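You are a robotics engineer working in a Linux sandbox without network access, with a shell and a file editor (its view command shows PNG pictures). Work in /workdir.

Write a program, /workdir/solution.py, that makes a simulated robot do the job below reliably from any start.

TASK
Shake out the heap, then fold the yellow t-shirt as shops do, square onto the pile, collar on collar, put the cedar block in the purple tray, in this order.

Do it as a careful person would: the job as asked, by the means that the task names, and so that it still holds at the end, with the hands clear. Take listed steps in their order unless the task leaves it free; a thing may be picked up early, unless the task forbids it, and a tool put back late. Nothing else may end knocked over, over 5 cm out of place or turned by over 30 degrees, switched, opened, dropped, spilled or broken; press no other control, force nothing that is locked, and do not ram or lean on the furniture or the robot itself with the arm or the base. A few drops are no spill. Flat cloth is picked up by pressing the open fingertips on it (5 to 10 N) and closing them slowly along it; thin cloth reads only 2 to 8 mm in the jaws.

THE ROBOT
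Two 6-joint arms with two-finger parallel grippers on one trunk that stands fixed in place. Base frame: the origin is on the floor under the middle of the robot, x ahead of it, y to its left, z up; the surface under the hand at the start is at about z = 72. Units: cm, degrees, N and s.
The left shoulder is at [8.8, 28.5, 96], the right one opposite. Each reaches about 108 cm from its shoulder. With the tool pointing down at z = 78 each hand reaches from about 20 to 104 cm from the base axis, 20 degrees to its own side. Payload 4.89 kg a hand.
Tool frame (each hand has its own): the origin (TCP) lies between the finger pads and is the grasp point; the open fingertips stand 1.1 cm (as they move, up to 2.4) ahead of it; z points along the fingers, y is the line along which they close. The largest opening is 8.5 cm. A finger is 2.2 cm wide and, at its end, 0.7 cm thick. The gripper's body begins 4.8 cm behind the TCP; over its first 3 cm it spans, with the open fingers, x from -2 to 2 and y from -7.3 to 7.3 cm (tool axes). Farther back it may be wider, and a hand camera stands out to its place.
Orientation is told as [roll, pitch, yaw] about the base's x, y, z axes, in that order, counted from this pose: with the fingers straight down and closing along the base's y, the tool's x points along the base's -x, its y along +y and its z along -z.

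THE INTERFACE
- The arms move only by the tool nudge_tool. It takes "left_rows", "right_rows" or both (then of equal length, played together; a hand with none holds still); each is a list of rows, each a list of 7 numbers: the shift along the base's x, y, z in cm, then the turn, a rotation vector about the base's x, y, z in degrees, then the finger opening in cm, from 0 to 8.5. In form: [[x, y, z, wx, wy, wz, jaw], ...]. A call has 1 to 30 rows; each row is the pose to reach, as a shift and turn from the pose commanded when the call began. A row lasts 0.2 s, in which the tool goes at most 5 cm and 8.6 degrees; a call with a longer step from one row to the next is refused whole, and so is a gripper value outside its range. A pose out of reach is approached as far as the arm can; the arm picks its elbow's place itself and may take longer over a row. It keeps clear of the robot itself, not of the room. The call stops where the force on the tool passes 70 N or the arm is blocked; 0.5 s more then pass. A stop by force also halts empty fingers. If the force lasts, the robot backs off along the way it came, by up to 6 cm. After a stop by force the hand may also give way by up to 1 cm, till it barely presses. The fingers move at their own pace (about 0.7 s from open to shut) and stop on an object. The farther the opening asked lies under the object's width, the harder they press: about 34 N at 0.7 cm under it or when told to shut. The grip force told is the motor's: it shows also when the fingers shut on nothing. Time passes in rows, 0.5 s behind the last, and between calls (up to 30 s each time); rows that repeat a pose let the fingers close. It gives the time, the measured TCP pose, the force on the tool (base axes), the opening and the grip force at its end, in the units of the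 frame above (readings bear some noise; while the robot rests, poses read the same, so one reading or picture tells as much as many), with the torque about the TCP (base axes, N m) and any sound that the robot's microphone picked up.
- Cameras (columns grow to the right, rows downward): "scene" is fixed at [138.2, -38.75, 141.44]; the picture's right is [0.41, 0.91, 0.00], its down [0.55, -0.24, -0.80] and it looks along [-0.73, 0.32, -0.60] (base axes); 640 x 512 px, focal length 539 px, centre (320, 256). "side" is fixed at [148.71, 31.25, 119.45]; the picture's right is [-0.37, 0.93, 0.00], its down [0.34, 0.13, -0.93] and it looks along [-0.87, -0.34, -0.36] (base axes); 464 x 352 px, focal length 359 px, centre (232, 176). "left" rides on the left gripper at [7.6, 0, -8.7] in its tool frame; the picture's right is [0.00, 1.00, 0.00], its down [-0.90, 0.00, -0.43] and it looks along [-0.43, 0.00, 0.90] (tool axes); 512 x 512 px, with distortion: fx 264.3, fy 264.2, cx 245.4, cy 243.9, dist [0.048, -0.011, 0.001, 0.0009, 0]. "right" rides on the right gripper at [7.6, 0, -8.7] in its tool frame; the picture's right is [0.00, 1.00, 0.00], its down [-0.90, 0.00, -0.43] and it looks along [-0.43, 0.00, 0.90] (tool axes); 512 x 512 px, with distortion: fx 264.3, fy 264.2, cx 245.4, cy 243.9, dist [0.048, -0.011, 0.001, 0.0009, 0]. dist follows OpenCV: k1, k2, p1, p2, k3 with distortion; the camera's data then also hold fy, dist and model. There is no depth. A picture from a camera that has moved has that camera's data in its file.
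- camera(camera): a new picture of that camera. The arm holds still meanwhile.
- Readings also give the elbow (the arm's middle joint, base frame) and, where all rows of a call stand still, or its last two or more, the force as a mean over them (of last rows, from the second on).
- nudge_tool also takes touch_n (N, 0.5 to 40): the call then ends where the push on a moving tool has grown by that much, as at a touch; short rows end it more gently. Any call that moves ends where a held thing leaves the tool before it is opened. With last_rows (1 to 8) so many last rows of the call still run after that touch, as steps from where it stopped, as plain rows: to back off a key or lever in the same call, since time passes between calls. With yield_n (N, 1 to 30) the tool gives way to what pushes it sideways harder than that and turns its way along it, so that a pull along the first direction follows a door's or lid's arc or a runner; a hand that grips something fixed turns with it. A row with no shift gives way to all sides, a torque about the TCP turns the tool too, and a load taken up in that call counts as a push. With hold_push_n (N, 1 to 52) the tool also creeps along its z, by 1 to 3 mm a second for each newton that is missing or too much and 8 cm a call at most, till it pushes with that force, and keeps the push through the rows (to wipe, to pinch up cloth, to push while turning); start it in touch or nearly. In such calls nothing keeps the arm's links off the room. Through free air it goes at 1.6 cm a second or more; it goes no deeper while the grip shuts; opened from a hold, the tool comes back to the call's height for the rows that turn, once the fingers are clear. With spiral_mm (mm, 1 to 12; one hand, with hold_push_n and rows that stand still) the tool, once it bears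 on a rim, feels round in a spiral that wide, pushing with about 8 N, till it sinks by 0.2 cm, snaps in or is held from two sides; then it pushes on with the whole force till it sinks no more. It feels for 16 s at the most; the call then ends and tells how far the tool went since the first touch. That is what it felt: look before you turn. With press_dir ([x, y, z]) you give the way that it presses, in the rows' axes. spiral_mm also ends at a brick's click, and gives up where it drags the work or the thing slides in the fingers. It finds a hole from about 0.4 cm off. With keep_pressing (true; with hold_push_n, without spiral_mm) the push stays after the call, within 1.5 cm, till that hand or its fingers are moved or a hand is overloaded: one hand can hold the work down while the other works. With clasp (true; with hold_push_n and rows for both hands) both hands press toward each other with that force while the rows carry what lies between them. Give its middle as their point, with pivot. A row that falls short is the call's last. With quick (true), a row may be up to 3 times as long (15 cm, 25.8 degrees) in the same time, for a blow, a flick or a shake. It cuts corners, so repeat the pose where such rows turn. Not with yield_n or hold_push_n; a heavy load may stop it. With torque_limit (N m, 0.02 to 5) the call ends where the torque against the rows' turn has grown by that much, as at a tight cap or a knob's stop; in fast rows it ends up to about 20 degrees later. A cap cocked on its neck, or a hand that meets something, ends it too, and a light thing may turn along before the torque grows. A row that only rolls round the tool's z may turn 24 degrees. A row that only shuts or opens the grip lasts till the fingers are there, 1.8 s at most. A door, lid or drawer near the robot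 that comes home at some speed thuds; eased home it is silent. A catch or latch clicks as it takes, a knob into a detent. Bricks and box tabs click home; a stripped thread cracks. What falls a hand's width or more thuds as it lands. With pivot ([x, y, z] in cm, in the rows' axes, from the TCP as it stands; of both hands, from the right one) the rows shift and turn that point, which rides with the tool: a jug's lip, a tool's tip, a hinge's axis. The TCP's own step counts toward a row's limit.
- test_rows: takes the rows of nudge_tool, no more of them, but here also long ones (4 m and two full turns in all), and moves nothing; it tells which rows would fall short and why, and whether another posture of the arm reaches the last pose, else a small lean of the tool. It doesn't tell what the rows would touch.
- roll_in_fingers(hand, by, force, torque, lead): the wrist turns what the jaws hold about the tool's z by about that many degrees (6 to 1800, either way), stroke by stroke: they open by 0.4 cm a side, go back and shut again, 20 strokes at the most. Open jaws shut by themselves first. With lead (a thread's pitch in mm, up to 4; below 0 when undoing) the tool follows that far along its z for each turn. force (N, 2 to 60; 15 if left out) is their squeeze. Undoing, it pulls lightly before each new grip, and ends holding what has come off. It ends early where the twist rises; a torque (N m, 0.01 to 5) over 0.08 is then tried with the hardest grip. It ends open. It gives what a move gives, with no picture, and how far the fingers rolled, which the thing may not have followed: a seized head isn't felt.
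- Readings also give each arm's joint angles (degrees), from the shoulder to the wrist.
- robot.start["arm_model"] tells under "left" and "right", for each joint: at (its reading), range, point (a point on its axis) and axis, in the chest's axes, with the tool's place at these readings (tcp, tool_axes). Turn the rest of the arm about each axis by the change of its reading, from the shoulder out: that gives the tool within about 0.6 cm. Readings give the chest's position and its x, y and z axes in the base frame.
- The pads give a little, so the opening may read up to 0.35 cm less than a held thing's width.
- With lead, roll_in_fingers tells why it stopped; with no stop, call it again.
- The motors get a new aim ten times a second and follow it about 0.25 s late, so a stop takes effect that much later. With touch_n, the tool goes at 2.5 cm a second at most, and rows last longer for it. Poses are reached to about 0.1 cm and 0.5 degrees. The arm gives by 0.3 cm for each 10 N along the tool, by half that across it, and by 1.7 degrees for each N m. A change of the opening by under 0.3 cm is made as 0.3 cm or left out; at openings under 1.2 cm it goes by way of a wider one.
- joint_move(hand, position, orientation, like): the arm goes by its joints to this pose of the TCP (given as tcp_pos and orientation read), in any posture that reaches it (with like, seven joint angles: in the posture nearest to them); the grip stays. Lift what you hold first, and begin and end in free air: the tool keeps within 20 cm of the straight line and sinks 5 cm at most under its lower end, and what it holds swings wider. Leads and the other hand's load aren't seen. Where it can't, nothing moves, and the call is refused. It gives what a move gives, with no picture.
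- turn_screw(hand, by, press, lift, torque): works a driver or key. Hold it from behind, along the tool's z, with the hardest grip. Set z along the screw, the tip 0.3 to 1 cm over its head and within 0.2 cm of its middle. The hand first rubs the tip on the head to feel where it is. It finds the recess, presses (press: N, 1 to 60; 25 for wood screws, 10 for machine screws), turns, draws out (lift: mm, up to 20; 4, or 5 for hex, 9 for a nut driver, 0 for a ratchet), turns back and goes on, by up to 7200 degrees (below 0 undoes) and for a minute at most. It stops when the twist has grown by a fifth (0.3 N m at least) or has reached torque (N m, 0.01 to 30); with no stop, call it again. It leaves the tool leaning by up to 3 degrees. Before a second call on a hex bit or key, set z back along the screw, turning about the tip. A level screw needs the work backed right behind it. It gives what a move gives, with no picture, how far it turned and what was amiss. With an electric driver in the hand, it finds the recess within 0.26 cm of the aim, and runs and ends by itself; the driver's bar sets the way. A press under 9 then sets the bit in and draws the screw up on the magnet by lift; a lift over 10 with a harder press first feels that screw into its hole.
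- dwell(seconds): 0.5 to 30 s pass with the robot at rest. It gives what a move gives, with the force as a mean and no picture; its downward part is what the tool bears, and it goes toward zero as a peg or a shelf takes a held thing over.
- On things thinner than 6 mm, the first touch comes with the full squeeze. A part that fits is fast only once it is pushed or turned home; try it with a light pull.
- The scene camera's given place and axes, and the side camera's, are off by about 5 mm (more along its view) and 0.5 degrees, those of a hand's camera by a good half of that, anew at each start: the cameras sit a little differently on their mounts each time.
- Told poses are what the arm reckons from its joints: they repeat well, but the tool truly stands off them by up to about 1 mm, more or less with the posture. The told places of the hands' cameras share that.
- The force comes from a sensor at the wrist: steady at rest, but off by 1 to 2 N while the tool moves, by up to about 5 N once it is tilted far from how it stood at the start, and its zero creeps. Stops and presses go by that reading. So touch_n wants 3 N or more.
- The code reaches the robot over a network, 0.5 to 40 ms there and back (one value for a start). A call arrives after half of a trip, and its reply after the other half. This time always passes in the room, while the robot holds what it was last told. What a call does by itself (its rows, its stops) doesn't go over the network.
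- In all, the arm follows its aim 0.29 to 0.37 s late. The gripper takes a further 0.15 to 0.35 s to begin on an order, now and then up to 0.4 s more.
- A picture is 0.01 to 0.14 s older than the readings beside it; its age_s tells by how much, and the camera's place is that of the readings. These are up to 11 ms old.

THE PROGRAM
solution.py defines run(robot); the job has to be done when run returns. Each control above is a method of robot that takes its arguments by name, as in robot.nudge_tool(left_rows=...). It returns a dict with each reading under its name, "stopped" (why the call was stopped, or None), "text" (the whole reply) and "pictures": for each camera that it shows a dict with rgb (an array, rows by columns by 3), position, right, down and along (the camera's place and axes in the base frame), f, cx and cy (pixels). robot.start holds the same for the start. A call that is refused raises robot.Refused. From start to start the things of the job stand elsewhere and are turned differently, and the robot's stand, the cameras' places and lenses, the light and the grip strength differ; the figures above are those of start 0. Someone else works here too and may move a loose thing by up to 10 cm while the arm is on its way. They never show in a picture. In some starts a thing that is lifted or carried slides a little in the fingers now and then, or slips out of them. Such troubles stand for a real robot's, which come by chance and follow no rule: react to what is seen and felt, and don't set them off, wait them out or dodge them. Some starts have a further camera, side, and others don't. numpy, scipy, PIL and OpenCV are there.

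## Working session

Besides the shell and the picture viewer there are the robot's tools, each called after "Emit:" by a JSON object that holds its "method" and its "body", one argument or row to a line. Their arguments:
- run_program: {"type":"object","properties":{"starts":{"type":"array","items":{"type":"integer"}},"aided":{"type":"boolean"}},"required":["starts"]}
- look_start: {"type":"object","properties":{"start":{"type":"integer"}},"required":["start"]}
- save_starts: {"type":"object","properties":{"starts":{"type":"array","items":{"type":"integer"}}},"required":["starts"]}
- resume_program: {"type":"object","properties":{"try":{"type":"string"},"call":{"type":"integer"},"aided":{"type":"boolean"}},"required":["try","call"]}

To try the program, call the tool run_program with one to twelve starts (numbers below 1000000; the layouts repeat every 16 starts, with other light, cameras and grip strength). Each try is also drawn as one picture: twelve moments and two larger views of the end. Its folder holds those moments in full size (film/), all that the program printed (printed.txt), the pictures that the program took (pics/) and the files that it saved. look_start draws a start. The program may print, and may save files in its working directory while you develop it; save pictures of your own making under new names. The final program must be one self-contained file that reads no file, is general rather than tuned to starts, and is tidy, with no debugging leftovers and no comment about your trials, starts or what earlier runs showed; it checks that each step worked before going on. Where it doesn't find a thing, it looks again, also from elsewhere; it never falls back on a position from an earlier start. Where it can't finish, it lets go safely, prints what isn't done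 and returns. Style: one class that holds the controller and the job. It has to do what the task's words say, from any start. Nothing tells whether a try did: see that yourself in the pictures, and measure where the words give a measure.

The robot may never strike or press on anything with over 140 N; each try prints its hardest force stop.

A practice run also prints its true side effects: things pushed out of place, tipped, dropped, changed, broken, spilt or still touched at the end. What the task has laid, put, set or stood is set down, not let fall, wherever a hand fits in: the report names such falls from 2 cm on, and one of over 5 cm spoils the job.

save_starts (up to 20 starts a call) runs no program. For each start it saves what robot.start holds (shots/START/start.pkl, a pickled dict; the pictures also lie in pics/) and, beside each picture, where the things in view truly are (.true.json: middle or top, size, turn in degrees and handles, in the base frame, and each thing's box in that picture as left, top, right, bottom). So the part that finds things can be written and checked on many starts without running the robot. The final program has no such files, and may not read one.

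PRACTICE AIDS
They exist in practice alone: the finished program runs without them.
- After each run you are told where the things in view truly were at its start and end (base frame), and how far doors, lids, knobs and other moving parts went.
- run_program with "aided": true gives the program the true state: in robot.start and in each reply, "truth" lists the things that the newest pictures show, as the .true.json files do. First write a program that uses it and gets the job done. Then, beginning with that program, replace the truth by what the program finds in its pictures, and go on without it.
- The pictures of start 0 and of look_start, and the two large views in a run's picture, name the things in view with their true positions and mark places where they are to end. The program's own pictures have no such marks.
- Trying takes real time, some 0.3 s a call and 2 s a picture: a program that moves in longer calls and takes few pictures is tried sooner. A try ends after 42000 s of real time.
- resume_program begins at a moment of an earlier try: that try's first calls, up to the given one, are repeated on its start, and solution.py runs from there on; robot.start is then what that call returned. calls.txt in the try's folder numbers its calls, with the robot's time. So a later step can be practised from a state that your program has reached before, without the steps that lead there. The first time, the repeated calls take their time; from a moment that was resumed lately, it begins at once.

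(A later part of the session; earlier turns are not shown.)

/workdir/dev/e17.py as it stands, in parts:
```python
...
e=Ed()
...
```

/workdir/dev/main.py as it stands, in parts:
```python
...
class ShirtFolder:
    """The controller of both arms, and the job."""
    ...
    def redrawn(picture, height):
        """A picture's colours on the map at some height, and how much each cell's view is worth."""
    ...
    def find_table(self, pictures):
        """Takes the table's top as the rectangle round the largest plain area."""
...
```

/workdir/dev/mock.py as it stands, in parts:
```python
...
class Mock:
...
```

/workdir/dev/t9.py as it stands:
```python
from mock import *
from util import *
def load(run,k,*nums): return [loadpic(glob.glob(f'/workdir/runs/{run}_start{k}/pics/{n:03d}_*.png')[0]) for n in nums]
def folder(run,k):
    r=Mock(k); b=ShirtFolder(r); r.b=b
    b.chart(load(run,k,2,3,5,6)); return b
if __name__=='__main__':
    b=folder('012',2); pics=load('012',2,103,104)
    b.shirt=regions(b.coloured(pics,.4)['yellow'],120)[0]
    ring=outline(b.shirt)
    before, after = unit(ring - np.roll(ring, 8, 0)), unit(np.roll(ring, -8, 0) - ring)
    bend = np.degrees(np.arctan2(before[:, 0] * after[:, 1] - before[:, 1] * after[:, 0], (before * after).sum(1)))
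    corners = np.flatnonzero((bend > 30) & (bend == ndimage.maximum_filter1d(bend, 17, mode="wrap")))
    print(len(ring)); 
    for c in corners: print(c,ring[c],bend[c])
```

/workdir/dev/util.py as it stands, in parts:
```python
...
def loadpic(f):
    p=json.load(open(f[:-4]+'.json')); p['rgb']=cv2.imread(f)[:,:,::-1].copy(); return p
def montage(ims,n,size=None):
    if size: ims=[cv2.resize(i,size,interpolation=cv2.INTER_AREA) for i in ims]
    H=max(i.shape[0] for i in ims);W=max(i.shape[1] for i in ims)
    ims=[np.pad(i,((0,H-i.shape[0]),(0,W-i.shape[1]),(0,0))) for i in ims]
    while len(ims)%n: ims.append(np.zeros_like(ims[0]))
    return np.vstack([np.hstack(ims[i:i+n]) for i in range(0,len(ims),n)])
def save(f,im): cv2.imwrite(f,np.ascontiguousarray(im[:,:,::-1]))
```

```bash
cd /workdir && cat dev/util.py; cat dev/mock.py; cat dev/t10.py; ls runs | wc -l; ls shots/0 shots/0/pics; du -sh runs; df -h . | tail -1; nproc
```

```text
import pickle,cv2,numpy as np,json,glob,os
def project(p,P):
    d=np.asarray(P,float)-np.asarray(p['position'])
    z=d@np.asarray(p['along']); x=d@np.asarray(p['right'])/z; y=d@np.asarray(p['down'])/z
    if 'dist' in p:
        k1,k2,p1,p2,k3=p['dist']; r=x*x+y*y; g=1+k1*r+k2*r*r+k3*r**3
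        x,y=x*g+2*p1*x*y+p2*(r+2*x*x), y*g+p1*(r+2*y*y)+2*p2*x*y
        z=np.where(r>2.5,-1,z)
    u=x*p['f']+p['cx']; v=y*p.get('fy',p['f'])+p['cy']
    return np.stack([np.where(z>0,u,-1),np.where(z>0,v,-1)],-1)
def ortho(p,z=72,x0=20,x1=135,y0=-80,y1=90,res=0.25):
    xs=np.arange(x1,x0,-res); ys=np.arange(y1,y0,-res)
    X,Y=np.meshgrid(xs,ys,indexing='ij')
    uv=project(p,np.stack([X,Y,np.full_like(X,z)],-1)).astype(np.float32)
    return cv2.remap(p['rgb'],uv[...,0],uv[...,1],cv2.INTER_CUBIC)
def grid(im,x1,y1,res,step=10):
    im=im.copy();H,W=im.shape[:2]
    for x in range(0,200,step):
        r=int((x1-x)/res)
        if 0<=r<H: cv2.line(im,(0,r),(8,r),(0,255,0),1); cv2.putText(im,str(x),(10,r+4),0,.35,(0,255,0),1)
    for y in range(-200,200,step):
        c=int((y1-y)/res)
        if 0<=c<W: cv2.line(im,(c,0),(c,8),(0,255,0),1); cv2.putText(im,str(y),(c-8,20),0,.35,(0,255,0),1)
    return im
def loadpic(f):
    p=json.load(open(f[:-4]+'.json')); p['rgb']=cv2.imread(f)[:,:,::-1].copy(); return p
def montage(ims,n,size=None):
    if size: ims=[cv2.resize(i,size,interpolation=cv2.INTER_AREA) for i in ims]
    H=max(i.shape[0] for i in ims);W=max(i.shape[1] for i in ims)
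    ims=[np.pad(i,((0,H-i.shape[0]),(0,W-i.shape[1]),(0,0))) for i in ims]
    while len(ims)%n: ims.append(np.zeros_like(ims[0]))
    return np.vstack([np.hstack(ims[i:i+n]) for i in range(0,len(ims),n)])
def save(f,im): cv2.imwrite(f,np.ascontiguousarray(im[:,:,::-1]))
import sys,time,pickle; sys.path.insert(0,'/workdir/dev')
from main import *
import main
np.set_printoptions(precision=1,suppress=True,linewidth=200)
class Mock:
    class Refused(Exception): pass
    def __init__(s,k):
        s.start=pickle.load(open(f'/workdir/shots/{k}/start.pkl','rb')); s.st=dict(s.start); s.st['stopped']=None; s.st['text']=''
        s.P={h:np.array(s.st[h+'_tcp_pos'],float) for h in HANDS}; s.R={h:Rotation.from_euler('xyz',s.st[h+'_orientation'],degrees=True) for h in HANDS}
        s.J={h:8.5 for h in HANDS}; s.worst=[99,99,0]; s.floor=72.2; s.check=True
    def nudge_tool(s,quick=False,touch_n=None,**k):
        n=len(next(iter(k.values()))); assert n<=30
        if touch_n: n=min(n,2)
        P0=dict(s.P); R0=dict(s.R)
        for i in range(n):
            for h in HANDS:
                if h+'_rows' in k:
                    r=np.array(k[h+'_rows'][i]); p=P0[h]+r[:3]; R=Rotation.from_rotvec(r[3:6],degrees=True)*R0[h]; f=3 if quick else 1
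                    assert np.linalg.norm(p-s.P[h])<=5*f and np.degrees((R*s.R[h].inv()).magnitude())<=8.6*f,('step',h,i,p-s.P[h])
                    s.P[h],s.R[h],s.J[h]=p,R,r[6]
                s.st[h+'_tcp_pos']=s.P[h].tolist(); s.st[h+'_orientation']=s.R[h].as_euler('xyz',degrees=True).tolist()
            s.b.state=s.st
            s.q={h:s.b.measured(h,shifted(getattr(s,'q',s.b.aim)[h],jaw=s.J[h])) for h in HANDS}
            if s.check:
                s.worst=[min(s.worst[0],s.b.gap(s.q)),min(s.worst[1],*[s.b.spare(h,s.q[h]) for h in HANDS]),max(s.worst[2],*[abs(s.b.twist(h,s.q[h])) for h in HANDS])]
        for h in HANDS:
            s.st[h+'_contact_force']=[0,0,max(0,33*(s.floor-s.q[h][2]))]; s.st[h+'_grip_width']=max(s.J[h],.4)
        s.st['clock']+=n*.2+.5; s.st['stopped']='touch' if touch_n else None
        return dict(s.st)
    def report(s,tag):
        print(f'   {tag:12s} t{s.st["clock"]:5.1f} gap {s.worst[0]:5.1f} spare {s.worst[1]:5.1f} twist {s.worst[2]:4.0f}', '  <<<<' if s.worst[0]<0 or s.worst[1]<0 or s.worst[2]>173 else ''); s.worst=[99,99,0]
def poly(frame,pts):
    m=np.zeros(GRID.shape[:2],np.uint8); cv2.fillPoly(m,[np.round(cells(placed(np.array(frame,float),pts)).T[:,::-1]).astype(np.int32)],1); return m>0

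for n in ("note","show","odd","snap","peek"): setattr(ShirtFolder,n,lambda s,*a:None)
def make(k):
    from util import loadpic,glob
    r=Mock(k); b=ShirtFolder(r); r.b=b
    fs=[f for f in sorted(glob.glob(f'/workdir/runs/010_start{k}/pics/*.png')) if '000_' not in f]; pics=[loadpic(f) for f in fs]
    q=[pics[0:2],pics[2:4],[pics[7]],[pics[6]]]
    b.pictures=lambda hands=HANDS:q.pop(0) if q else None
    b.survey(); b.measure_pile(); r.report('survey')
    return r,b
from t9 import *
import re
def allpics(run,k):
    d=f'/workdir/runs/{run}_start{k}'
    calls=[l.split() for l in open(d+'/calls.txt')]; cams=[c for c in calls if c[3]=='camera']
    fs=[f for f in sorted(glob.glob(d+'/pics/*.png')) if '/000_' not in f]
    return [(float(c[1]),f) for c,f in zip(cams,fs)]
def fold2(run,k):
    r=Mock(k%16); b=ShirtFolder(r); r.b=b
    pp=[loadpic(f) for t,f in allpics(run,k)[:4]]; b.find_table(pp); b.chart(pp); return b
if __name__=='__main__':
    b=fold2('014',57); t=GRID[b.table]; print(t.min(0),t.max(0))
    b.chart(load('014',57,89,90,92,93)); t=GRID[b.table]; print(t.min(0),t.max(0))
    b=fold2('014',53)
    for t,f in allpics('014',53)[4:40]:
        if 'right' in f:
            m=b.coloured([loadpic(f)],3.5); r=regions(m['red'],100); tr=b.trays(m)
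            print(t,f[-14:],[ (rectangle(x)[0],round(rectangle(x)[2],1),round(rectangle(x)[3],1)) for x in r[:1]],[rectangle(x)[0] for x in tr])
93
shots/0:
pics
start.pkl

shots/0/pics:
000_left.json
000_left.png
000_left.true.json
000_right.json
000_right.png
000_right.true.json
000_scene.json
000_scene.png
000_scene.true.json
000_side.json
000_side.png
000_side.true.json
1.8G	runs
/dev/vda        252G  3.4G   78G   5% /
2
```

Emit:
{"method": "save_starts", "body": {
  "starts": [218,219,220,221,222,223,224,225,226,227,228,229,230,231,232,233,234,235,236,237]
}}

```text
shots/218: start.pkl, pics/000_scene.true.json, pics/000_right.true.json, pics/000_left.true.json, pics/000_side.true.json
shots/219: start.pkl, pics/000_scene.true.json, pics/000_right.true.json, pics/000_left.true.json, pics/000_side.true.json
shots/220: start.pkl, pics/000_scene.true.json, pics/000_right.true.json, pics/000_left.true.json, pics/000_side.true.json
shots/221: start.pkl, pics/000_scene.true.json, pics/000_right.true.json, pics/000_left.true.json, pics/000_side.true.json
shots/222: start.pkl, pics/000_scene.true.json, pics/000_right.true.json, pics/000_left.true.json, pics/000_side.true.json
shots/223: start.pkl, pics/000_scene.true.json, pics/000_right.true.json, pics/000_left.true.json, pics/000_side.true.json
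shots/224: start.pkl, pics/000_scene.true.json, pics/000_right.true.json, pics/000_left.true.json, pics/000_side.true.json
shots/225: start.pkl, pics/000_scene.true.json, pics/000_right.true.json, pics/000_left.true.json, pics/000_side.true.json
shots/226: start.pkl, pics/000_scene.true.json, pics/000_right.true.json, pics/000_left.true.json, pics/000_side.true.json
shots/227: start.pkl, pics/000_scene.true.json, pics/000_right.true.json, pics/000_left.true.json, pics/000_side.true.json
shots/228: start.pkl, pics/000_scene.true.json, pics/000_right.true.json, pics/000_left.true.json, pics/000_side.true.json
shots/229: start.pkl, pics/000_scene.true.json, pics/000_right.true.json, pics/000_left.true.json, pics/000_side.true.json
shots/230: start.pkl, pics/000_scene.true.json, pics/000_right.true.json, pics/000_left.true.json, pics/000_side.true.json
shots/231: start.pkl, pics/000_scene.true.json, pics/000_right.true.json, pics/000_left.true.json, pics/000_side.true.json
shots/232: start.pkl, pics/000_scene.true.json, pics/000_right.true.json, pics/000_left.true.json, pics/000_side.true.json
shots/233: start.pkl, pics/000_scene.true.json, pics/000_right.true.json, pics/000_left.true.json, pics/000_side.true.json
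shots/234: start.pkl, pics/000_scene.true.json, pics/000_right.true.json, pics/000_left.true.json, pics/000_side.true.json
shots/235: start.pkl, pics/000_scene.true.json, pics/000_right.true.json, pics/000_left.true.json, pics/000_side.true.json
shots/236: start.pkl, pics/000_scene.true.json, pics/000_right.true.json, pics/000_left.true.json, pics/000_side.true.json
shots/237: start.pkl, pics/000_scene.true.json, pics/000_right.true.json, pics/000_left.true.json, pics/000_side.true.json
```

Emit:
{"method": "save_starts", "body": {
  "starts": [238,239,240,241,242,243,244,245,246,247,248,249,250,251,252,253,254,255,256,257]
}}

```text
shots/238: start.pkl, pics/000_scene.true.json, pics/000_right.true.json, pics/000_left.true.json, pics/000_side.true.json
shots/239: start.pkl, pics/000_scene.true.json, pics/000_right.true.json, pics/000_left.true.json, pics/000_side.true.json
shots/240: start.pkl, pics/000_scene.true.json, pics/000_right.true.json, pics/000_left.true.json, pics/000_side.true.json
shots/241: start.pkl, pics/000_scene.true.json, pics/000_right.true.json, pics/000_left.true.json, pics/000_side.true.json
shots/242: start.pkl, pics/000_scene.true.json, pics/000_right.true.json, pics/000_left.true.json, pics/000_side.true.json
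shots/243: start.pkl, pics/000_scene.true.json, pics/000_right.true.json, pics/000_left.true.json, pics/000_side.true.json
shots/244: start.pkl, pics/000_scene.true.json, pics/000_right.true.json, pics/000_left.true.json, pics/000_side.true.json
shots/245: start.pkl, pics/000_scene.true.json, pics/000_right.true.json, pics/000_left.true.json, pics/000_side.true.json
shots/246: start.pkl, pics/000_scene.true.json, pics/000_right.true.json, pics/000_left.true.json, pics/000_side.true.json
shots/247: start.pkl, pics/000_scene.true.json, pics/000_right.true.json, pics/000_left.true.json, pics/000_side.true.json
shots/248: start.pkl, pics/000_scene.true.json, pics/000_right.true.json, pics/000_left.true.json, pics/000_side.true.json
shots/249: start.pkl, pics/000_scene.true.json, pics/000_right.true.json, pics/000_left.true.json, pics/000_side.true.json
shots/250: start.pkl, pics/000_scene.true.json, pics/000_right.true.json, pics/000_left.true.json, pics/000_side.true.json
shots/251: start.pkl, pics/000_scene.true.json, pics/000_right.true.json, pics/000_left.true.json, pics/000_side.true.json
shots/252: start.pkl, pics/000_scene.true.json, pics/000_right.true.json, pics/000_left.true.json, pics/000_side.true.json
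shots/253: start.pkl, pics/000_scene.true.json, pics/000_right.true.json, pics/000_left.true.json, pics/000_side.true.json
shots/254: start.pkl, pics/000_scene.true.json, pics/000_right.true.json, pics/000_left.true.json, pics/000_side.true.json
shots/255: start.pkl, pics/000_scene.true.json, pics/000_right.true.json, pics/000_left.true.json, pics/000_side.true.json
shots/256: start.pkl, pics/000_scene.true.json, pics/000_right.true.json, pics/000_left.true.json, pics/000_side.true.json
shots/257: start.pkl, pics/000_scene.true.json, pics/000_right.true.json, pics/000_left.true.json, pics/000_side.true.json
```

```bash
cd /workdir/dev && cat > t19.py <<'E'
from util import *
import sys
ks=sorted(int(k) for k in os.listdir('/workdir/shots'))
ks=[k for k in ks if int(sys.argv[1])<=k<=int(sys.argv[2])]
ims=[]
for k in ks:
    for c in ('left','right'):
        im=cv2.resize(loadpic(f'/workdir/shots/{k}/pics/000_{c}.png')['rgb'],(128,128),interpolation=cv2.INTER_AREA)
        cv2.putText(im,f'{k}{c[0]}',(2,12),0,.4,(0,255,0),1); ims.append(im)
save('o.png',montage(ims,14))
E
python t19.py 16 300
```

```text
(no output)
```

View /workdir/dev/o.png

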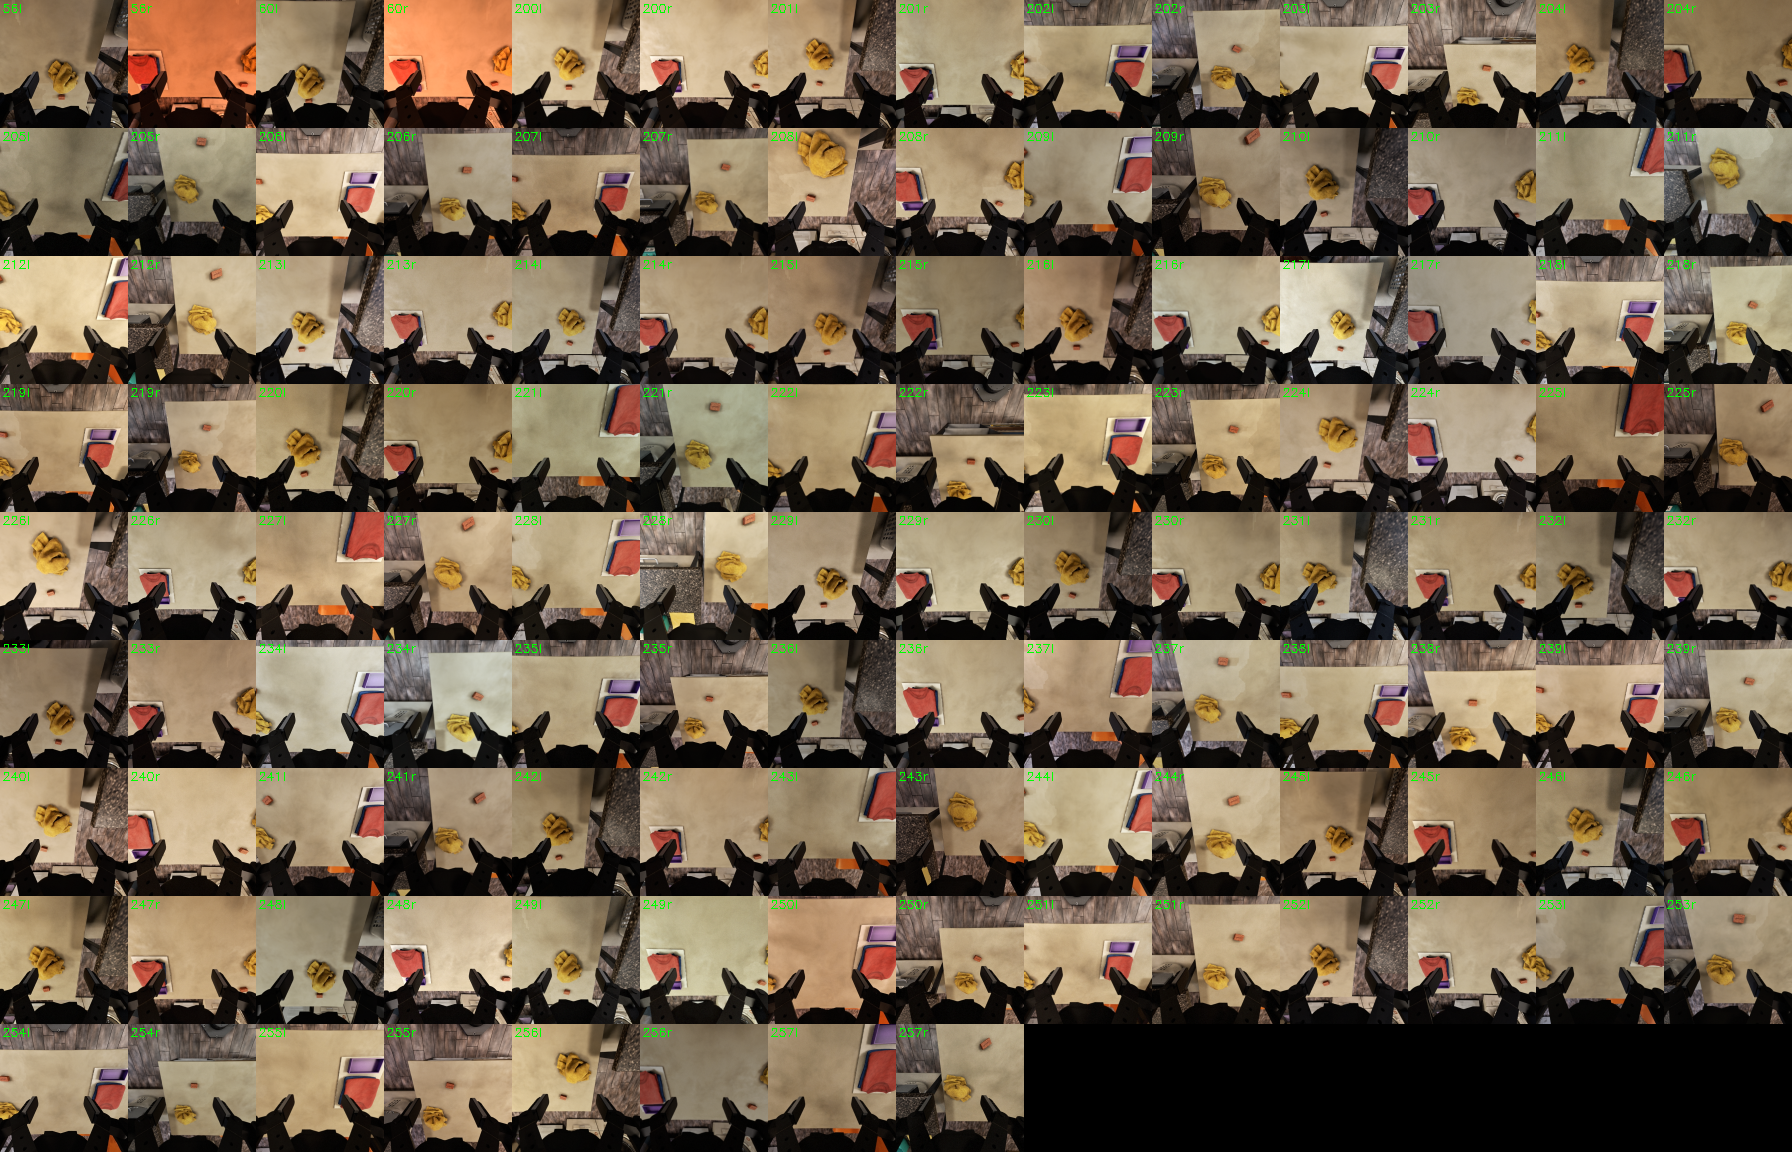

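```bash
cd /workdir/dev && cp main.py main_019.py && cat > t20.py <<'E'
from mock import *
from util import *
# compare old/new table reference over recorded pictures
def old(t):
    red, blue = np.log(t[:, ::2] / t[:, 1:2]).T
    m=(np.abs(red - 0.1) < 0.2) & (np.abs(blue + 0.22) < 0.22)
    return np.median(t[m],axis=0) if m.any() else np.ones(3), m.mean()
def new(t):
    h=np.log(t[:, ::2] / t[:, 1:2])
    return np.median(t[np.abs(h-np.median(h,axis=0)).max(1)<0.15],axis=0)
for k in sys.argv[2:]:
    d=f'/workdir/runs/{sys.argv[1]}_start{k}'
    fs=[f for f in sorted(glob.glob(d+'/pics/*.png')) if '000_' not in f and ('left' in f[-9:] or 'right' in f[-10:])]
    pics=[loadpic(f) for f in fs]
    b=ShirtFolder(Mock(int(k)%16)); t0=b.table
    out=[]
    for i,p in enumerate(pics):
        if i==4: b.find_table(pics[:4])
        rgb,w=b.redrawn(p,0.5); t=rgb[b.table&(w>0)][::7]
        o,fr=old(t); n=new(t); out.append((np.abs(np.log(o/n)).max(),fr,len(t)))
    out=np.array(out); print(k,len(out),'maxdiff %.3f'%out[:,0].max(),'min frac %.2f'%out[:,1].min(),'at',fs[out[:,1].argmin()][-14:],'first',out[:4,1].round(2).tolist(),'min n',out[:,2].min())
E
python t20.py 019 121 137 62 58 63 55 48 67 49 61
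```

```text
121 28 maxdiff 0.005 min frac 0.66 at /072_right.png first [0.99, 1.0, 0.99, 1.0] min n 3552.0
137 51 maxdiff 0.006 min frac 0.66 at /073_right.png first [0.99, 0.99, 0.99, 0.99] min n 3547.0
62 36 maxdiff 0.008 min frac 0.60 at s/055_left.png first [1.0, 1.0, 1.0, 1.0] min n 3560.0
58 28 maxdiff 0.006 min frac 0.61 at s/054_left.png first [1.0, 1.0, 1.0, 1.0] min n 3564.0
63 28 maxdiff 0.007 min frac 0.62 at s/057_left.png first [1.0, 1.0, 1.0, 1.0] min n 3564.0
55 36 maxdiff 0.006 min frac 0.63 at /075_right.png first [0.98, 0.99, 0.98, 0.99] min n 3548.0
48 28 maxdiff 0.006 min frac 0.56 at /075_right.png first [1.0, 1.0, 1.0, 1.0] min n 3545.0
67 25 maxdiff 0.007 min frac 0.56 at /046_right.png first [0.82, 0.81, 0.86, 0.82] min n 3554.0
49 28 maxdiff 0.008 min frac 0.60 at s/072_left.png first [0.99, 0.98, 0.99, 0.98] min n 3565.0
61 56 maxdiff 0.011 min frac 0.60 at s/206_left.png first [0.89, 0.85, 0.88, 0.86] min n 3546.0
```

```bash
cd /workdir && python dev/fin.py 019 300 6 "on pile:-1:0,on pile:-1:1" 48 49 55 58 61 62 63 67 121 137; for s in 48 49 55 58 61 62 63 67 121 137; do echo $s; grep -E "on pile|package|short|SETBACK| pile" runs/019_start$s/log.txt | cut -c1-220; done
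```

```text
48
[   11   5.9] pile [67.6, -40.6, -178.2] [23.0, 19.0]
[ 2183 169.1] pile [67.6, -40.7, -177.8] [23.1, 18.9]
[ 2183 169.1] package [73.8, 0.3, -178.9] [22.1, 18.7] 0.06
[ 2183 169.1] short [0.0, 0.0] spots [7.8, -7.3] [7.8, 7.3] [63.4, 7.4, 72.6, -88.9, -5.7, 11.7, 5.0]
[ 2183 169.1] short [0.0, 0.0] spots [7.8, -7.3] [7.8, 7.3] [63.4, 7.4, 72.6, -88.9, -5.7, 11.7, 5.0]
[ 2183 169.1] short [0.0, 0.0] spots [7.8, -7.3] [7.8, 7.3] [63.4, 7.4, 72.6, -88.9, -5.7, 11.7, 5.0]
[ 2725 197.9] on pile [-0.5, 0.0] -2.27 [22.3, 19.0] 0.08 [[-1.1, -0.1], [0.3, 0.3]]
49
[   11   6.2] pile [62.8, 50.9, 2.9] [22.8, 19.2]
[ 2301 170.7] pile [62.8, 50.9, 3.0] [22.8, 19.2]
[ 2301 170.7] package [55.4, 8.3, -0.2] [21.8, 18.6] 0.05
[ 2301 170.7] short [0.0, 0.0] spots [7.4, 7.5] [7.4, -7.4] [65.3, 0.8, 72.9, 89.8, 5.4, -25.0, 5.0]
[ 2301 170.7] short [0.0, 0.0] spots [7.4, 7.5] [7.4, -7.4] [65.3, 0.8, 72.9, 89.8, 5.4, -25.0, 5.0]
[ 2301 170.7] short [0.0, 0.0] spots [7.4, 7.5] [7.4, -7.4] [65.3, 0.8, 72.9, 89.8, 5.4, -25.0, 5.0]
[ 2827 198.5] on pile [-0.2, 0.4] 2.42 [22.2, 18.9] 0.11 [[-0.4, 0.4], [-0.2, -0.7]]
55
[   12   6.9] pile [77.4, -40.4, -177.7] [22.9, 19.1]
[ 2245 172.3] pile [77.4, -40.4, -177.6] [22.9, 19.1]
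[ 2245 172.3] package [74.0, 0.1, -179.7] [22.1, 18.0] 0.05
[ 2245 172.3] short [0.0, 0.0] spots [7.9, -7.2] [7.9, 7.0] [63.6, 7.2, 72.9, -89.7, -5.6, 25.0, 5.0]
[ 2245 172.3] short [0.0, 0.0] spots [7.9, -7.2] [7.9, 7.0] [63.6, 7.2, 72.9, -89.7, -5.6, 25.0, 5.0]
[ 2245 172.3] short [0.0, 0.0] spots [7.9, -7.2] [7.9, 7.0] [63.6, 7.2, 72.9, -89.7, -5.6, 25.0, 5.0]
[ 2764 200.8] on pile [0.5, -0.0] -0.59 [23.5, 18.5] 0.11 [[0.6, -0.4], [-0.1, -0.2]]
[ 2785 215.1] SETBACK an arm was held up: stopped in row 8 (left hand): the held thing left the tool; the commanded pose is now the measured one
58
[   11   6.4] pile [77.7, 35.5, 2.0] [22.6, 18.9]
[ 2236 169.9] pile [77.7, 35.5, 2.1] [22.6, 18.9]
[ 2236 169.9] package [60.7, 0.1, 1.0] [22.1, 18.4] 0.06
[ 2236 169.9] short [0.0, 0.0] spots [7.8, 7.3] [7.8, -7.4] [71.1, -7.2, 72.8, 91.0, 5.8, -19.4, 5.0]
[ 2236 169.9] short [0.0, 0.0] spots [7.8, 7.3] [7.8, -7.4] [71.1, -7.2, 72.8, 91.0, 5.8, -19.4, 5.0]
[ 2236 169.9] short [0.0, 0.0] spots [7.8, 7.3] [7.8, -7.4] [71.1, -7.2, 72.8, 91.0, 5.8, -19.4, 5.0]
[ 2770 197.1] on pile [0.0, -0.2] -0.52 [22.3, 18.8] 0.08 [[-0.2, -0.3], [-0.3, 0.2]]
61
[   12   6.2] pile [57.6, 55.1, 2.3] [22.5, 18.8]
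[ 1572 113.9]     ! left hand out of reach, approached as far as the arm can: row 16 (row 16: the arm would meet the other arm; short by 3.1 cm and 4.0 degrees)
[ 1583 114.8]     ! left hand out of reach, approached as far as the arm can: row 1 (row 1: the arm would meet the other arm; short by 3.8 cm and 5.0 degrees)
[ 1596 115.7]     ! left hand out of reach, approached as far as the arm can: row 1 (row 1: the arm would meet the other arm; short by 3.1 cm and 4.0 degrees)
[ 1613 116.5]     ! left hand out of reach, approached as far as the arm can: row 1 (row 1: the arm would meet the other arm; short by 2.6 cm and 3.0 degrees)
[ 1613 116.5] SETBACK an arm was held up: out of reach
[ 3494 284.9]     ! left hand out of reach, approached as far as the arm can: row 15 (row 15: the arm would meet the other arm; short by 0.4 cm and 1.0 degrees)
[ 3505 285.8]     ! left hand out of reach, approached as far as the arm can: row 1 (row 1: the arm would meet the other arm; short by 3.3 cm and 4.0 degrees)
[ 3518 286.7]     ! left hand out of reach, approached as far as the arm can: row 1 (row 1: the arm would meet the other arm; short by 3.6 cm and 5.0 degrees)
[ 3532 287.6]     ! left hand out of reach, approached as far as the arm can: row 1 (row 1: the arm would meet the other arm; short by 3.8 cm and 5.0 degrees)
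[ 3532 287.6] SETBACK an arm was held up: out of reach
[ 4890 363.0]     ! left hand out of reach, approached as far as the arm can: row 2 (row 2: the arm would meet the other arm; short by 0.8 cm and 1.0 degrees)
[ 4930 364.8]     ! left hand out of reach, approached as far as the arm can: row 1 (row 1: the arm would meet the other arm; short by 4.2 cm and 5.0 degrees)
[ 7019 497.2] pile [57.5, 55.2, 2.4] [22.3, 18.7]
[ 7019 497.2] package [59.1, 0.5, 0.4] [21.8, 18.0] 0.06
[ 7019 497.2] short [0.0, 0.0] spots [7.5, 7.2] [7.5, -7.2] [69.2, -6.7, 72.9, 90.4, 5.7, -25.0, 5.0]
[ 7019 497.2] short [0.0, 0.0] spots [7.5, 7.2] [7.5, -7.2] [69.2, -6.7, 72.9, 90.4, 5.7, -25.0, 5.0]
[ 7019 497.2] short [0.0, 0.0] spots [7.5, 7.2] [7.5, -7.2] [69.2, -6.7, 72.9, 90.4, 5.7, -25.0, 5.0]
[ 7653 525.7] on pile [-0.2, -0.5] 0.83 [21.5, 18.0] 0.06 [[-0.7, -0.9], [-0.3, 0.0]]
62
[   12   7.0] pile [77.7, 35.2, 2.2] [23.1, 19.4]
[ 3423 290.7] pile [77.7, 35.2, 2.0] [23.1, 19.5]
[ 3423 290.7] package [61.2, -1.0, -2.7] [22.9, 19.0] 0.07
[ 3423 290.7] short [0.0, 0.0] spots [8.3, 7.6] [8.3, -7.6] [71.7, -9.1, 72.8, 87.3, 4.6, -20.1, 5.0]
[ 3423 290.7] short [0.0, 0.0] spots [8.3, 7.6] [8.3, -7.6] [71.7, -9.1, 72.8, 87.3, 4.6, -20.1, 5.0]
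[ 3423 290.7] short [0.0, 0.0] spots [8.3, 7.6] [8.3, -7.6] [71.7, -9.1, 72.8, 87.3, 4.6, -20.1, 5.0]
[ 3978 318.1] on pile [0.6, 0.4] -2.11 [23.0, 21.2] 0.1 [[0.2, 1.3], [-0.5, 0.6]]
63
[   11   6.4] pile [77.8, 36.0, 2.5] [22.7, 18.9]
[ 2348 174.1] pile [77.7, 36.2, 2.4] [22.6, 18.9]
[ 2348 174.1] package [60.1, -0.7, -2.2] [21.3, 18.6] 0.06
[ 2348 174.1] short [0.0, 0.0] spots [7.6, 7.4] [7.6, -7.5] [69.9, -8.6, 72.8, 87.8, 4.6, -22.6, 5.0]
[ 2348 174.1] short [0.0, 0.0] spots [7.6, 7.4] [7.6, -7.5] [69.9, -8.6, 72.8, 87.8, 4.6, -22.6, 5.0]
[ 2348 174.1] short [0.0, 0.0] spots [7.6, 7.4] [7.6, -7.5] [69.9, -8.6, 72.8, 87.8, 4.6, -22.6, 5.0]
[ 2847 202.0] on pile [0.1, 0.1] -1.24 [21.7, 18.8] 0.08 [[-0.5, -0.1], [-0.6, -0.1]]
67
[   12   6.5] pile [53.9, 60.5, 2.5] [22.6, 18.9]
[ 2105 158.1] pile [53.8, 60.4, 2.9] [22.6, 18.8]
[ 2105 158.1] package [54.6, -0.8, 3.0] [21.9, 18.5] 0.08
[ 2105 158.1] short [-0.9, -0.5] spots [7.4, 7.5] [7.4, -7.5] [64.9, -7.8, 72.9, 93.0, 6.8, -24.7, 5.0]
[ 2105 158.1] short [-0.9, -0.5] spots [7.4, 7.5] [7.4, -7.5] [64.9, -7.8, 72.9, 93.0, 6.8, -24.7, 5.0]
[ 2105 158.1] short [-0.9, -0.5] spots [7.4, 7.5] [7.4, -7.5] [64.9, -7.8, 72.9, 93.0, 6.8, -24.7, 5.0]
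[ 2686 188.4] on pile [-1.4, 0.1] 2.5 [21.6, 18.5] 0.09 [[-2.0, 0.1], [1.0, -0.4]]
121
[   12   6.7] pile [80.8, -40.5, -179.1] [23.2, 19.2]
[ 2243 170.7] pile [81.0, -40.5, -179.0] [23.2, 19.2]
[ 2243 170.7] package [73.7, 1.3, -177.3] [22.2, 18.3] 0.06
[ 2243 170.7] short [0.0, 0.0] spots [7.9, -7.3] [7.9, 7.4] [62.9, 8.1, 72.9, -87.3, -6.7, 24.7, 5.0]
[ 2243 170.7] short [0.0, 0.0] spots [7.9, -7.3] [7.9, 7.4] [62.9, 8.1, 72.9, -87.3, -6.7, 24.7, 5.0]
[ 2243 170.7] short [0.0, 0.0] spots [7.9, -7.3] [7.9, 7.4] [62.9, 8.1, 72.9, -87.3, -6.7, 24.7, 5.0]
[ 2785 200.4] on pile [1.9, 0.0] -1.82 [24.3, 18.6] 0.13 [[2.2, 0.0], [-1.3, -0.3]]
137
[   11   6.5] pile [80.8, -40.6, -179.3] [22.7, 19.0]
[ 2186 168.9] pile [80.9, -40.6, -179.3] [23.0, 19.0]
[ 2186 168.9] package [73.6, 0.4, -180.7] [21.8, 18.0] 0.07
[ 2186 168.9] short [0.0, 0.0] spots [7.7, -7.2] [7.7, 7.2] [63.4, 7.7, 72.9, -90.7, -5.2, 25.1, 5.0]
[ 2186 168.9] short [0.0, 0.0] spots [7.7, -7.2] [7.7, 7.2] [63.4, 7.7, 72.9, -90.7, -5.2, 25.1, 5.0]
[ 2186 168.9] short [0.0, 0.0] spots [7.7, -7.2] [7.7, 7.2] [63.4, 7.7, 72.9, -90.7, -5.2, 25.1, 5.0]
[ 2743 197.2] on pile [0.2, -0.0] -4.02 [20.5, 18.7] 0.09 [[-0.9, -0.3], [-1.3, 0.2]]
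[ 2743 197.2] SETBACK the shirt does not lie square on the pile
[ 5660 406.4] pile [80.9, -40.5, -179.3] [23.0, 18.7]
[ 5660 406.4] package [73.6, 0.9, -179.4] [21.8, 17.8] 0.05
[ 5660 406.4] short [0.0, 0.0] spots [7.4, -7.1] [7.4, 7.1] [63.6, 7.9, 72.9, -89.4, -5.8, 24.9, 5.0]
[ 5660 406.4] short [0.0, 0.0] spots [7.4, -7.1] [7.4, 7.1] [63.6, 7.9, 72.9, -89.4, -5.8, 24.9, 5.0]
[ 5660 406.4] short [0.0, 0.0] spots [7.4, -7.1] [7.4, 7.1] [63.6, 7.9, 72.9, -89.4, -5.8, 24.9, 5.0]
[ 6390 433.1] on pile [2.2, -0.4] -2.7 [22.7, 18.7] 0.11 [[1.8, -0.0], [-2.0, 0.4]]
```

View /workdir/dev/o.png

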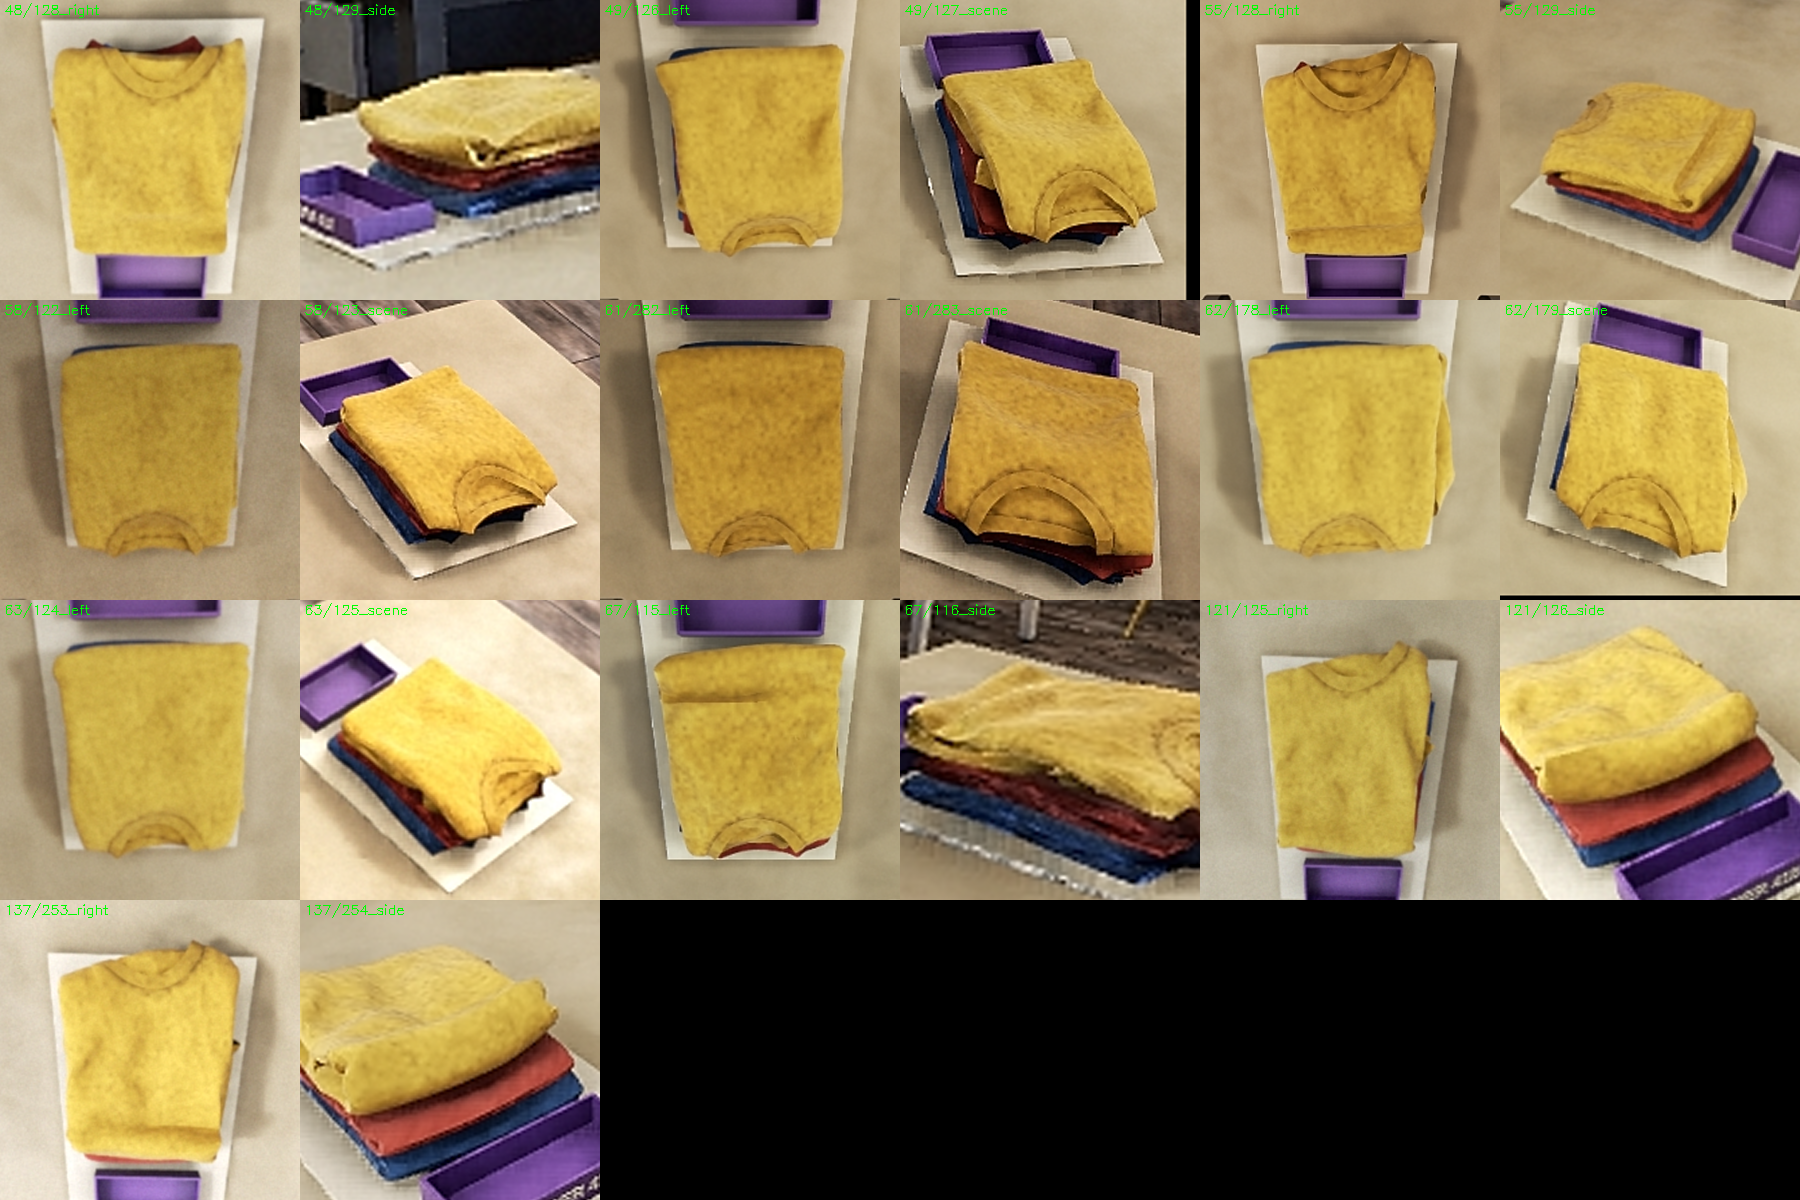

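```bash
cd /workdir && ls runs/019_start67 runs/019_start67/film | head -60; cat runs/019_start67/printed.txt; python - <<'E'
import json
for k in (3,10,0,9):
    t=json.load(open(f'shots/{k}/pics/000_scene.true.json'))
    print(k,json.dumps(t)[:2500]); print()
E
```

```text
runs/019_start67:
calls.txt
film
film.png
log.txt
pics
printed.txt
snap_01.png
snap_02.png
snap_03.png
snap_04.png
snap_05.png
snap_06.png
snap_07.png
snap_08.png
snap_09.png
snap_10.png
snap_11.png
snap_12.png
solution.py

runs/019_start67/film:
00_0s.png
01_16s.png
02_39s.png
03_57s.png
04_73s.png
05_88s.png
06_107s.png
07_121s.png
08_144s.png
09_163s.png
10_199s.png
11_218s.png
3 {"time_s": 0.0, "things": [{"name": "yellow t-shirt", "centre": [64.2, -18.2, 75.2], "corners": [[76.8, -16.8, 72.8], [71.1, -9.8, 72.2], [52.7, -22.3, 72.3], [56.6, -26.5, 72.4]], "top_z": 83.1, "own_corners": [[62.5, -25.9, 72.1], [63.7, -18.7, 72.1], [75.0, -16.1, 72.1], [55.3, -21.4, 72.1]], "lies_open": 0.21, "neck": [68.7, -10.7, 72.5], "box": [216, 154, 297, 200]}, {"name": "cedar block", "centre": [37.6, -9.8, 73.1], "size": [4.8, 3.2, 2.2], "yaw": -61.0, "tilt": 0, "foot_top_z": [72.0, 74.2], "box": [329, 200, 344, 216]}, {"name": "purple tray", "top": [37.6, 60.1, 72.6], "size": [13.6, 6.0], "yaw": -90.0}, {"name": "folded red t-shirt", "centre": [54.7, 60.6, 75.7], "size": [18.9, 22.9, 2.1], "yaw": -89.0, "tilt": 0, "foot_top_z": [74.7, 76.7], "box": [65, 345, 225, 451]}]}

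10 {"time_s": 0.0, "things": [{"name": "yellow t-shirt", "centre": [88.7, -39.6, 75.2], "corners": [[100.7, -35.4, 72.8], [93.6, -29.9, 72.2], [78.4, -46.2, 72.3], [83.1, -49.4, 72.4]], "top_z": 83.1, "own_corners": [[88.7, -47.5, 72.1], [88.3, -40.2, 72.1], [98.8, -35.1, 72.1], [80.7, -44.7, 72.1]], "lies_open": 0.2, "neck": [91.4, -31.3, 72.5], "box": [91, 340, 210, 467]}, {"name": "cedar block", "centre": [66.0, -33.0, 73.1], "size": [4.8, 3.2, 2.2], "yaw": -115.0, "tilt": 0, "foot_top_z": [72.0, 74.2], "box": [197, 298, 226, 320]}, {"name": "purple tray", "top": [60.7, 35.0, 72.6], "size": [13.6, 6.0], "yaw": -90.0}]}

0 {"time_s": 0.0, "things": [{"name": "yellow t-shirt", "centre": [60.6, 37.8, 75.2], "corners": [[50.9, 29.5, 72.8], [59.5, 27.0, 72.2], [67.7, 47.7, 72.3], [62.2, 49.0, 72.4]], "top_z": 83.1, "own_corners": [[57.6, 45.2, 72.1], [60.7, 38.6, 72.1], [52.8, 30.0, 72.1], [66.1, 45.5, 72.1]], "lies_open": 0.2, "neck": [61.1, 29.1, 72.5], "box": [430, 190, 539, 254]}, {"name": "cedar block", "centre": [82.2, 29.1, 73.1], "size": [4.8, 3.2, 2.2], "yaw": 70.0, "tilt": 0, "foot_top_z": [72.0, 74.2], "box": [502, 287, 533, 306]}, {"name": "purple tray", "top": [84.3, -40.0, 72.6], "size": [13.6, 6.0], "yaw": 90.0}, {"name": "folded red t-shirt", "centre": [67.2, -40.5, 75.7], "size": [18.9, 22.9, 2.1], "yaw": 91.0, "tilt": 0, "foot_top_z": [74.7, 76.7], "box": [72, 292, 200, 401]}, {"name": "folded blue t-shirt", "centre": [67.7, -39.9, 73.6], "size": [18.9, 22.9, 2.1], "yaw": 89.0, "tilt": 0, "foot_top_z": [72.6, 74.7], "box": [94, 302, 204, 411]}]}

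9 {"time_s": 0.0, "things": [{"name": "yellow t-shirt", "centre": [71.4, 32.4, 75.2], "corners": [[58.9, 30.2, 72.8], [65.0, 23.6, 72.2], [82.6, 37.3, 72.3], [78.5, 41.2, 72.4]], "top_z": 83.1, "own_corners": [[72.7, 40.3, 72.1], [71.9, 33.0, 72.1], [60.8, 29.6, 72.1], [80.1, 36.2, 72.1]], "lies_open": 0.21, "neck": [67.5, 24.7, 72.5], "box": [412, 189, 505, 255]}, {"name": "cedar block", "centre": [95.6, 30.4, 73.1], "size": [4.8, 3.2, 2.2], "yaw": 71.0, "tilt": 0, "foot_top_z": [72.0, 74.2], "box": [490, 299, 518, 316]}, {"name": "purple tray", "top": [98.0, -40.4, 72.6], "size": [13.6, 6.0], "yaw": 89.0}, {"name": "yellow cleaning cloth", "centre": [32.7, 67.7, 88.1], "corners": [[22.7, 60.4, 88.1], [42.3, 59.8, 88.1], [43.1, 75.7, 88.2], [23.4, 76.3, 88.1]], "top_z": 88.2, "own_corners": [[43.1, 75.7, 88.2], [23.4, 76.3, 88.1], [22.7, 60.4, 88.1], [42.3, 59.8, 88.1]], "lies_open": 1.0, "box": [474, 31, 564, 78]}, {"name": "folded red t-shirt", "centre": [80.8, -40.5, 75.7], "size": [18.9, 22.9, 2.1], "yaw": 90.0, "tilt": 0, "foot_top_z": [74.7, 76.7], "box": [103, 292, 207, 405]}, {"name": "folded blue t-shirt", "centre": [81.4, -39.9, 73.6], "size": [18.9, 22.9, 2.1], "yaw": 87.0, "tilt": 0, "foot_top_z": [72.6, 74.7], "box": [122, 302, 211, 409]}]}
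```

```bash
cd /workdir && cat > dev/t21.py <<'E'
import json,glob,re,numpy as np
T={}
for d in glob.glob('/workdir/shots/*'):
    k=int(d.split('/')[-1])%16
    for f in glob.glob(d+'/pics/*.true.json'):
        for t in json.load(open(f))['things']:
            if t['name'].startswith('folded'): T.setdefault(k,{})[t['name'].split()[1]]=(t['centre'][:2],t['yaw'])
for k in sorted(T): print(k,T[k])
rows=[]
for d in sorted(glob.glob('/workdir/runs/01[3-9]_start*')+glob.glob('/workdir/runs/02*_start*')):
    s=int(d.split('start')[1]); k=s%16
    try: L=[l for l in open(d+'/log.txt') if re.search(r'\] pile \[',l)]
    except: continue
    if not L: continue
    v=[float(x) for x in re.findall(r'-?\d+\.\d+',L[0].split('] pile')[1])]
    c,yaw=T[k]['red']; u=np.array([np.cos(np.radians(v[2])),np.sin(np.radians(v[2]))]); e=np.array(v[:2])-c
    rows.append((k,s,e@u,e@[-u[1],u[0]],(v[2]-yaw)%180-90,v[3],v[4]))
for r in sorted(rows): print('%2d %5d along %5.2f side %5.2f yaw %5.1f size %.1f %.1f'%r)
E
python dev/t21.py
```

```text
0 {'red': ([67.2, -40.5], 91.0), 'blue': ([67.7, -39.9], 89.0)}
1 {'red': ([63.1, 50.9], -88.0), 'blue': ([62.6, 50.3], -91.0)}
3 {'red': ([54.7, 60.6], -89.0), 'blue': ([54.1, 60.0], -91.0)}
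4 {'red': ([57.9, 46.2], -89.0)}
5 {'red': ([77.2, -35.5], 91.0), 'blue': ([77.7, -34.9], 89.0)}
6 {'red': ([77.2, -40.5], 91.0)}
7 {'red': ([77.2, -40.5], 91.0), 'blue': ([77.7, -39.9], 89.0)}
8 {'red': ([77.2, -35.5], 91.0), 'blue': ([77.7, -34.9], 89.0)}
9 {'red': ([80.9, -40.5], 90.0), 'blue': ([81.4, -39.9], 87.0)}
10 {'red': ([77.8, 35.5], -89.0), 'blue': ([77.3, 34.9], -91.0)}
11 {'red': ([78.0, 35.6], -89.0), 'blue': ([77.4, 35.0], -92.0)}
12 {'red': ([77.2, -40.5], 91.0), 'blue': ([77.7, -39.9], 89.0)}
13 {'red': ([57.8, 55.5], -89.0), 'blue': ([57.3, 54.9], -91.0)}
14 {'red': ([77.8, 35.5], -89.0), 'blue': ([77.3, 34.9], -91.0)}
15 {'red': ([78.1, 35.9], -88.0), 'blue': ([77.5, 35.3], -91.0)}Traceback (most recent call last):
  File "/workdir/dev/t21.py", line 16, in <module>
    c,yaw=T[k]['red']; u=np.array([np.cos(np.radians(v[2])),np.sin(np.radians(v[2]))]); e=np.array(v[:2])-c
          ~^^^
KeyError: 2
```

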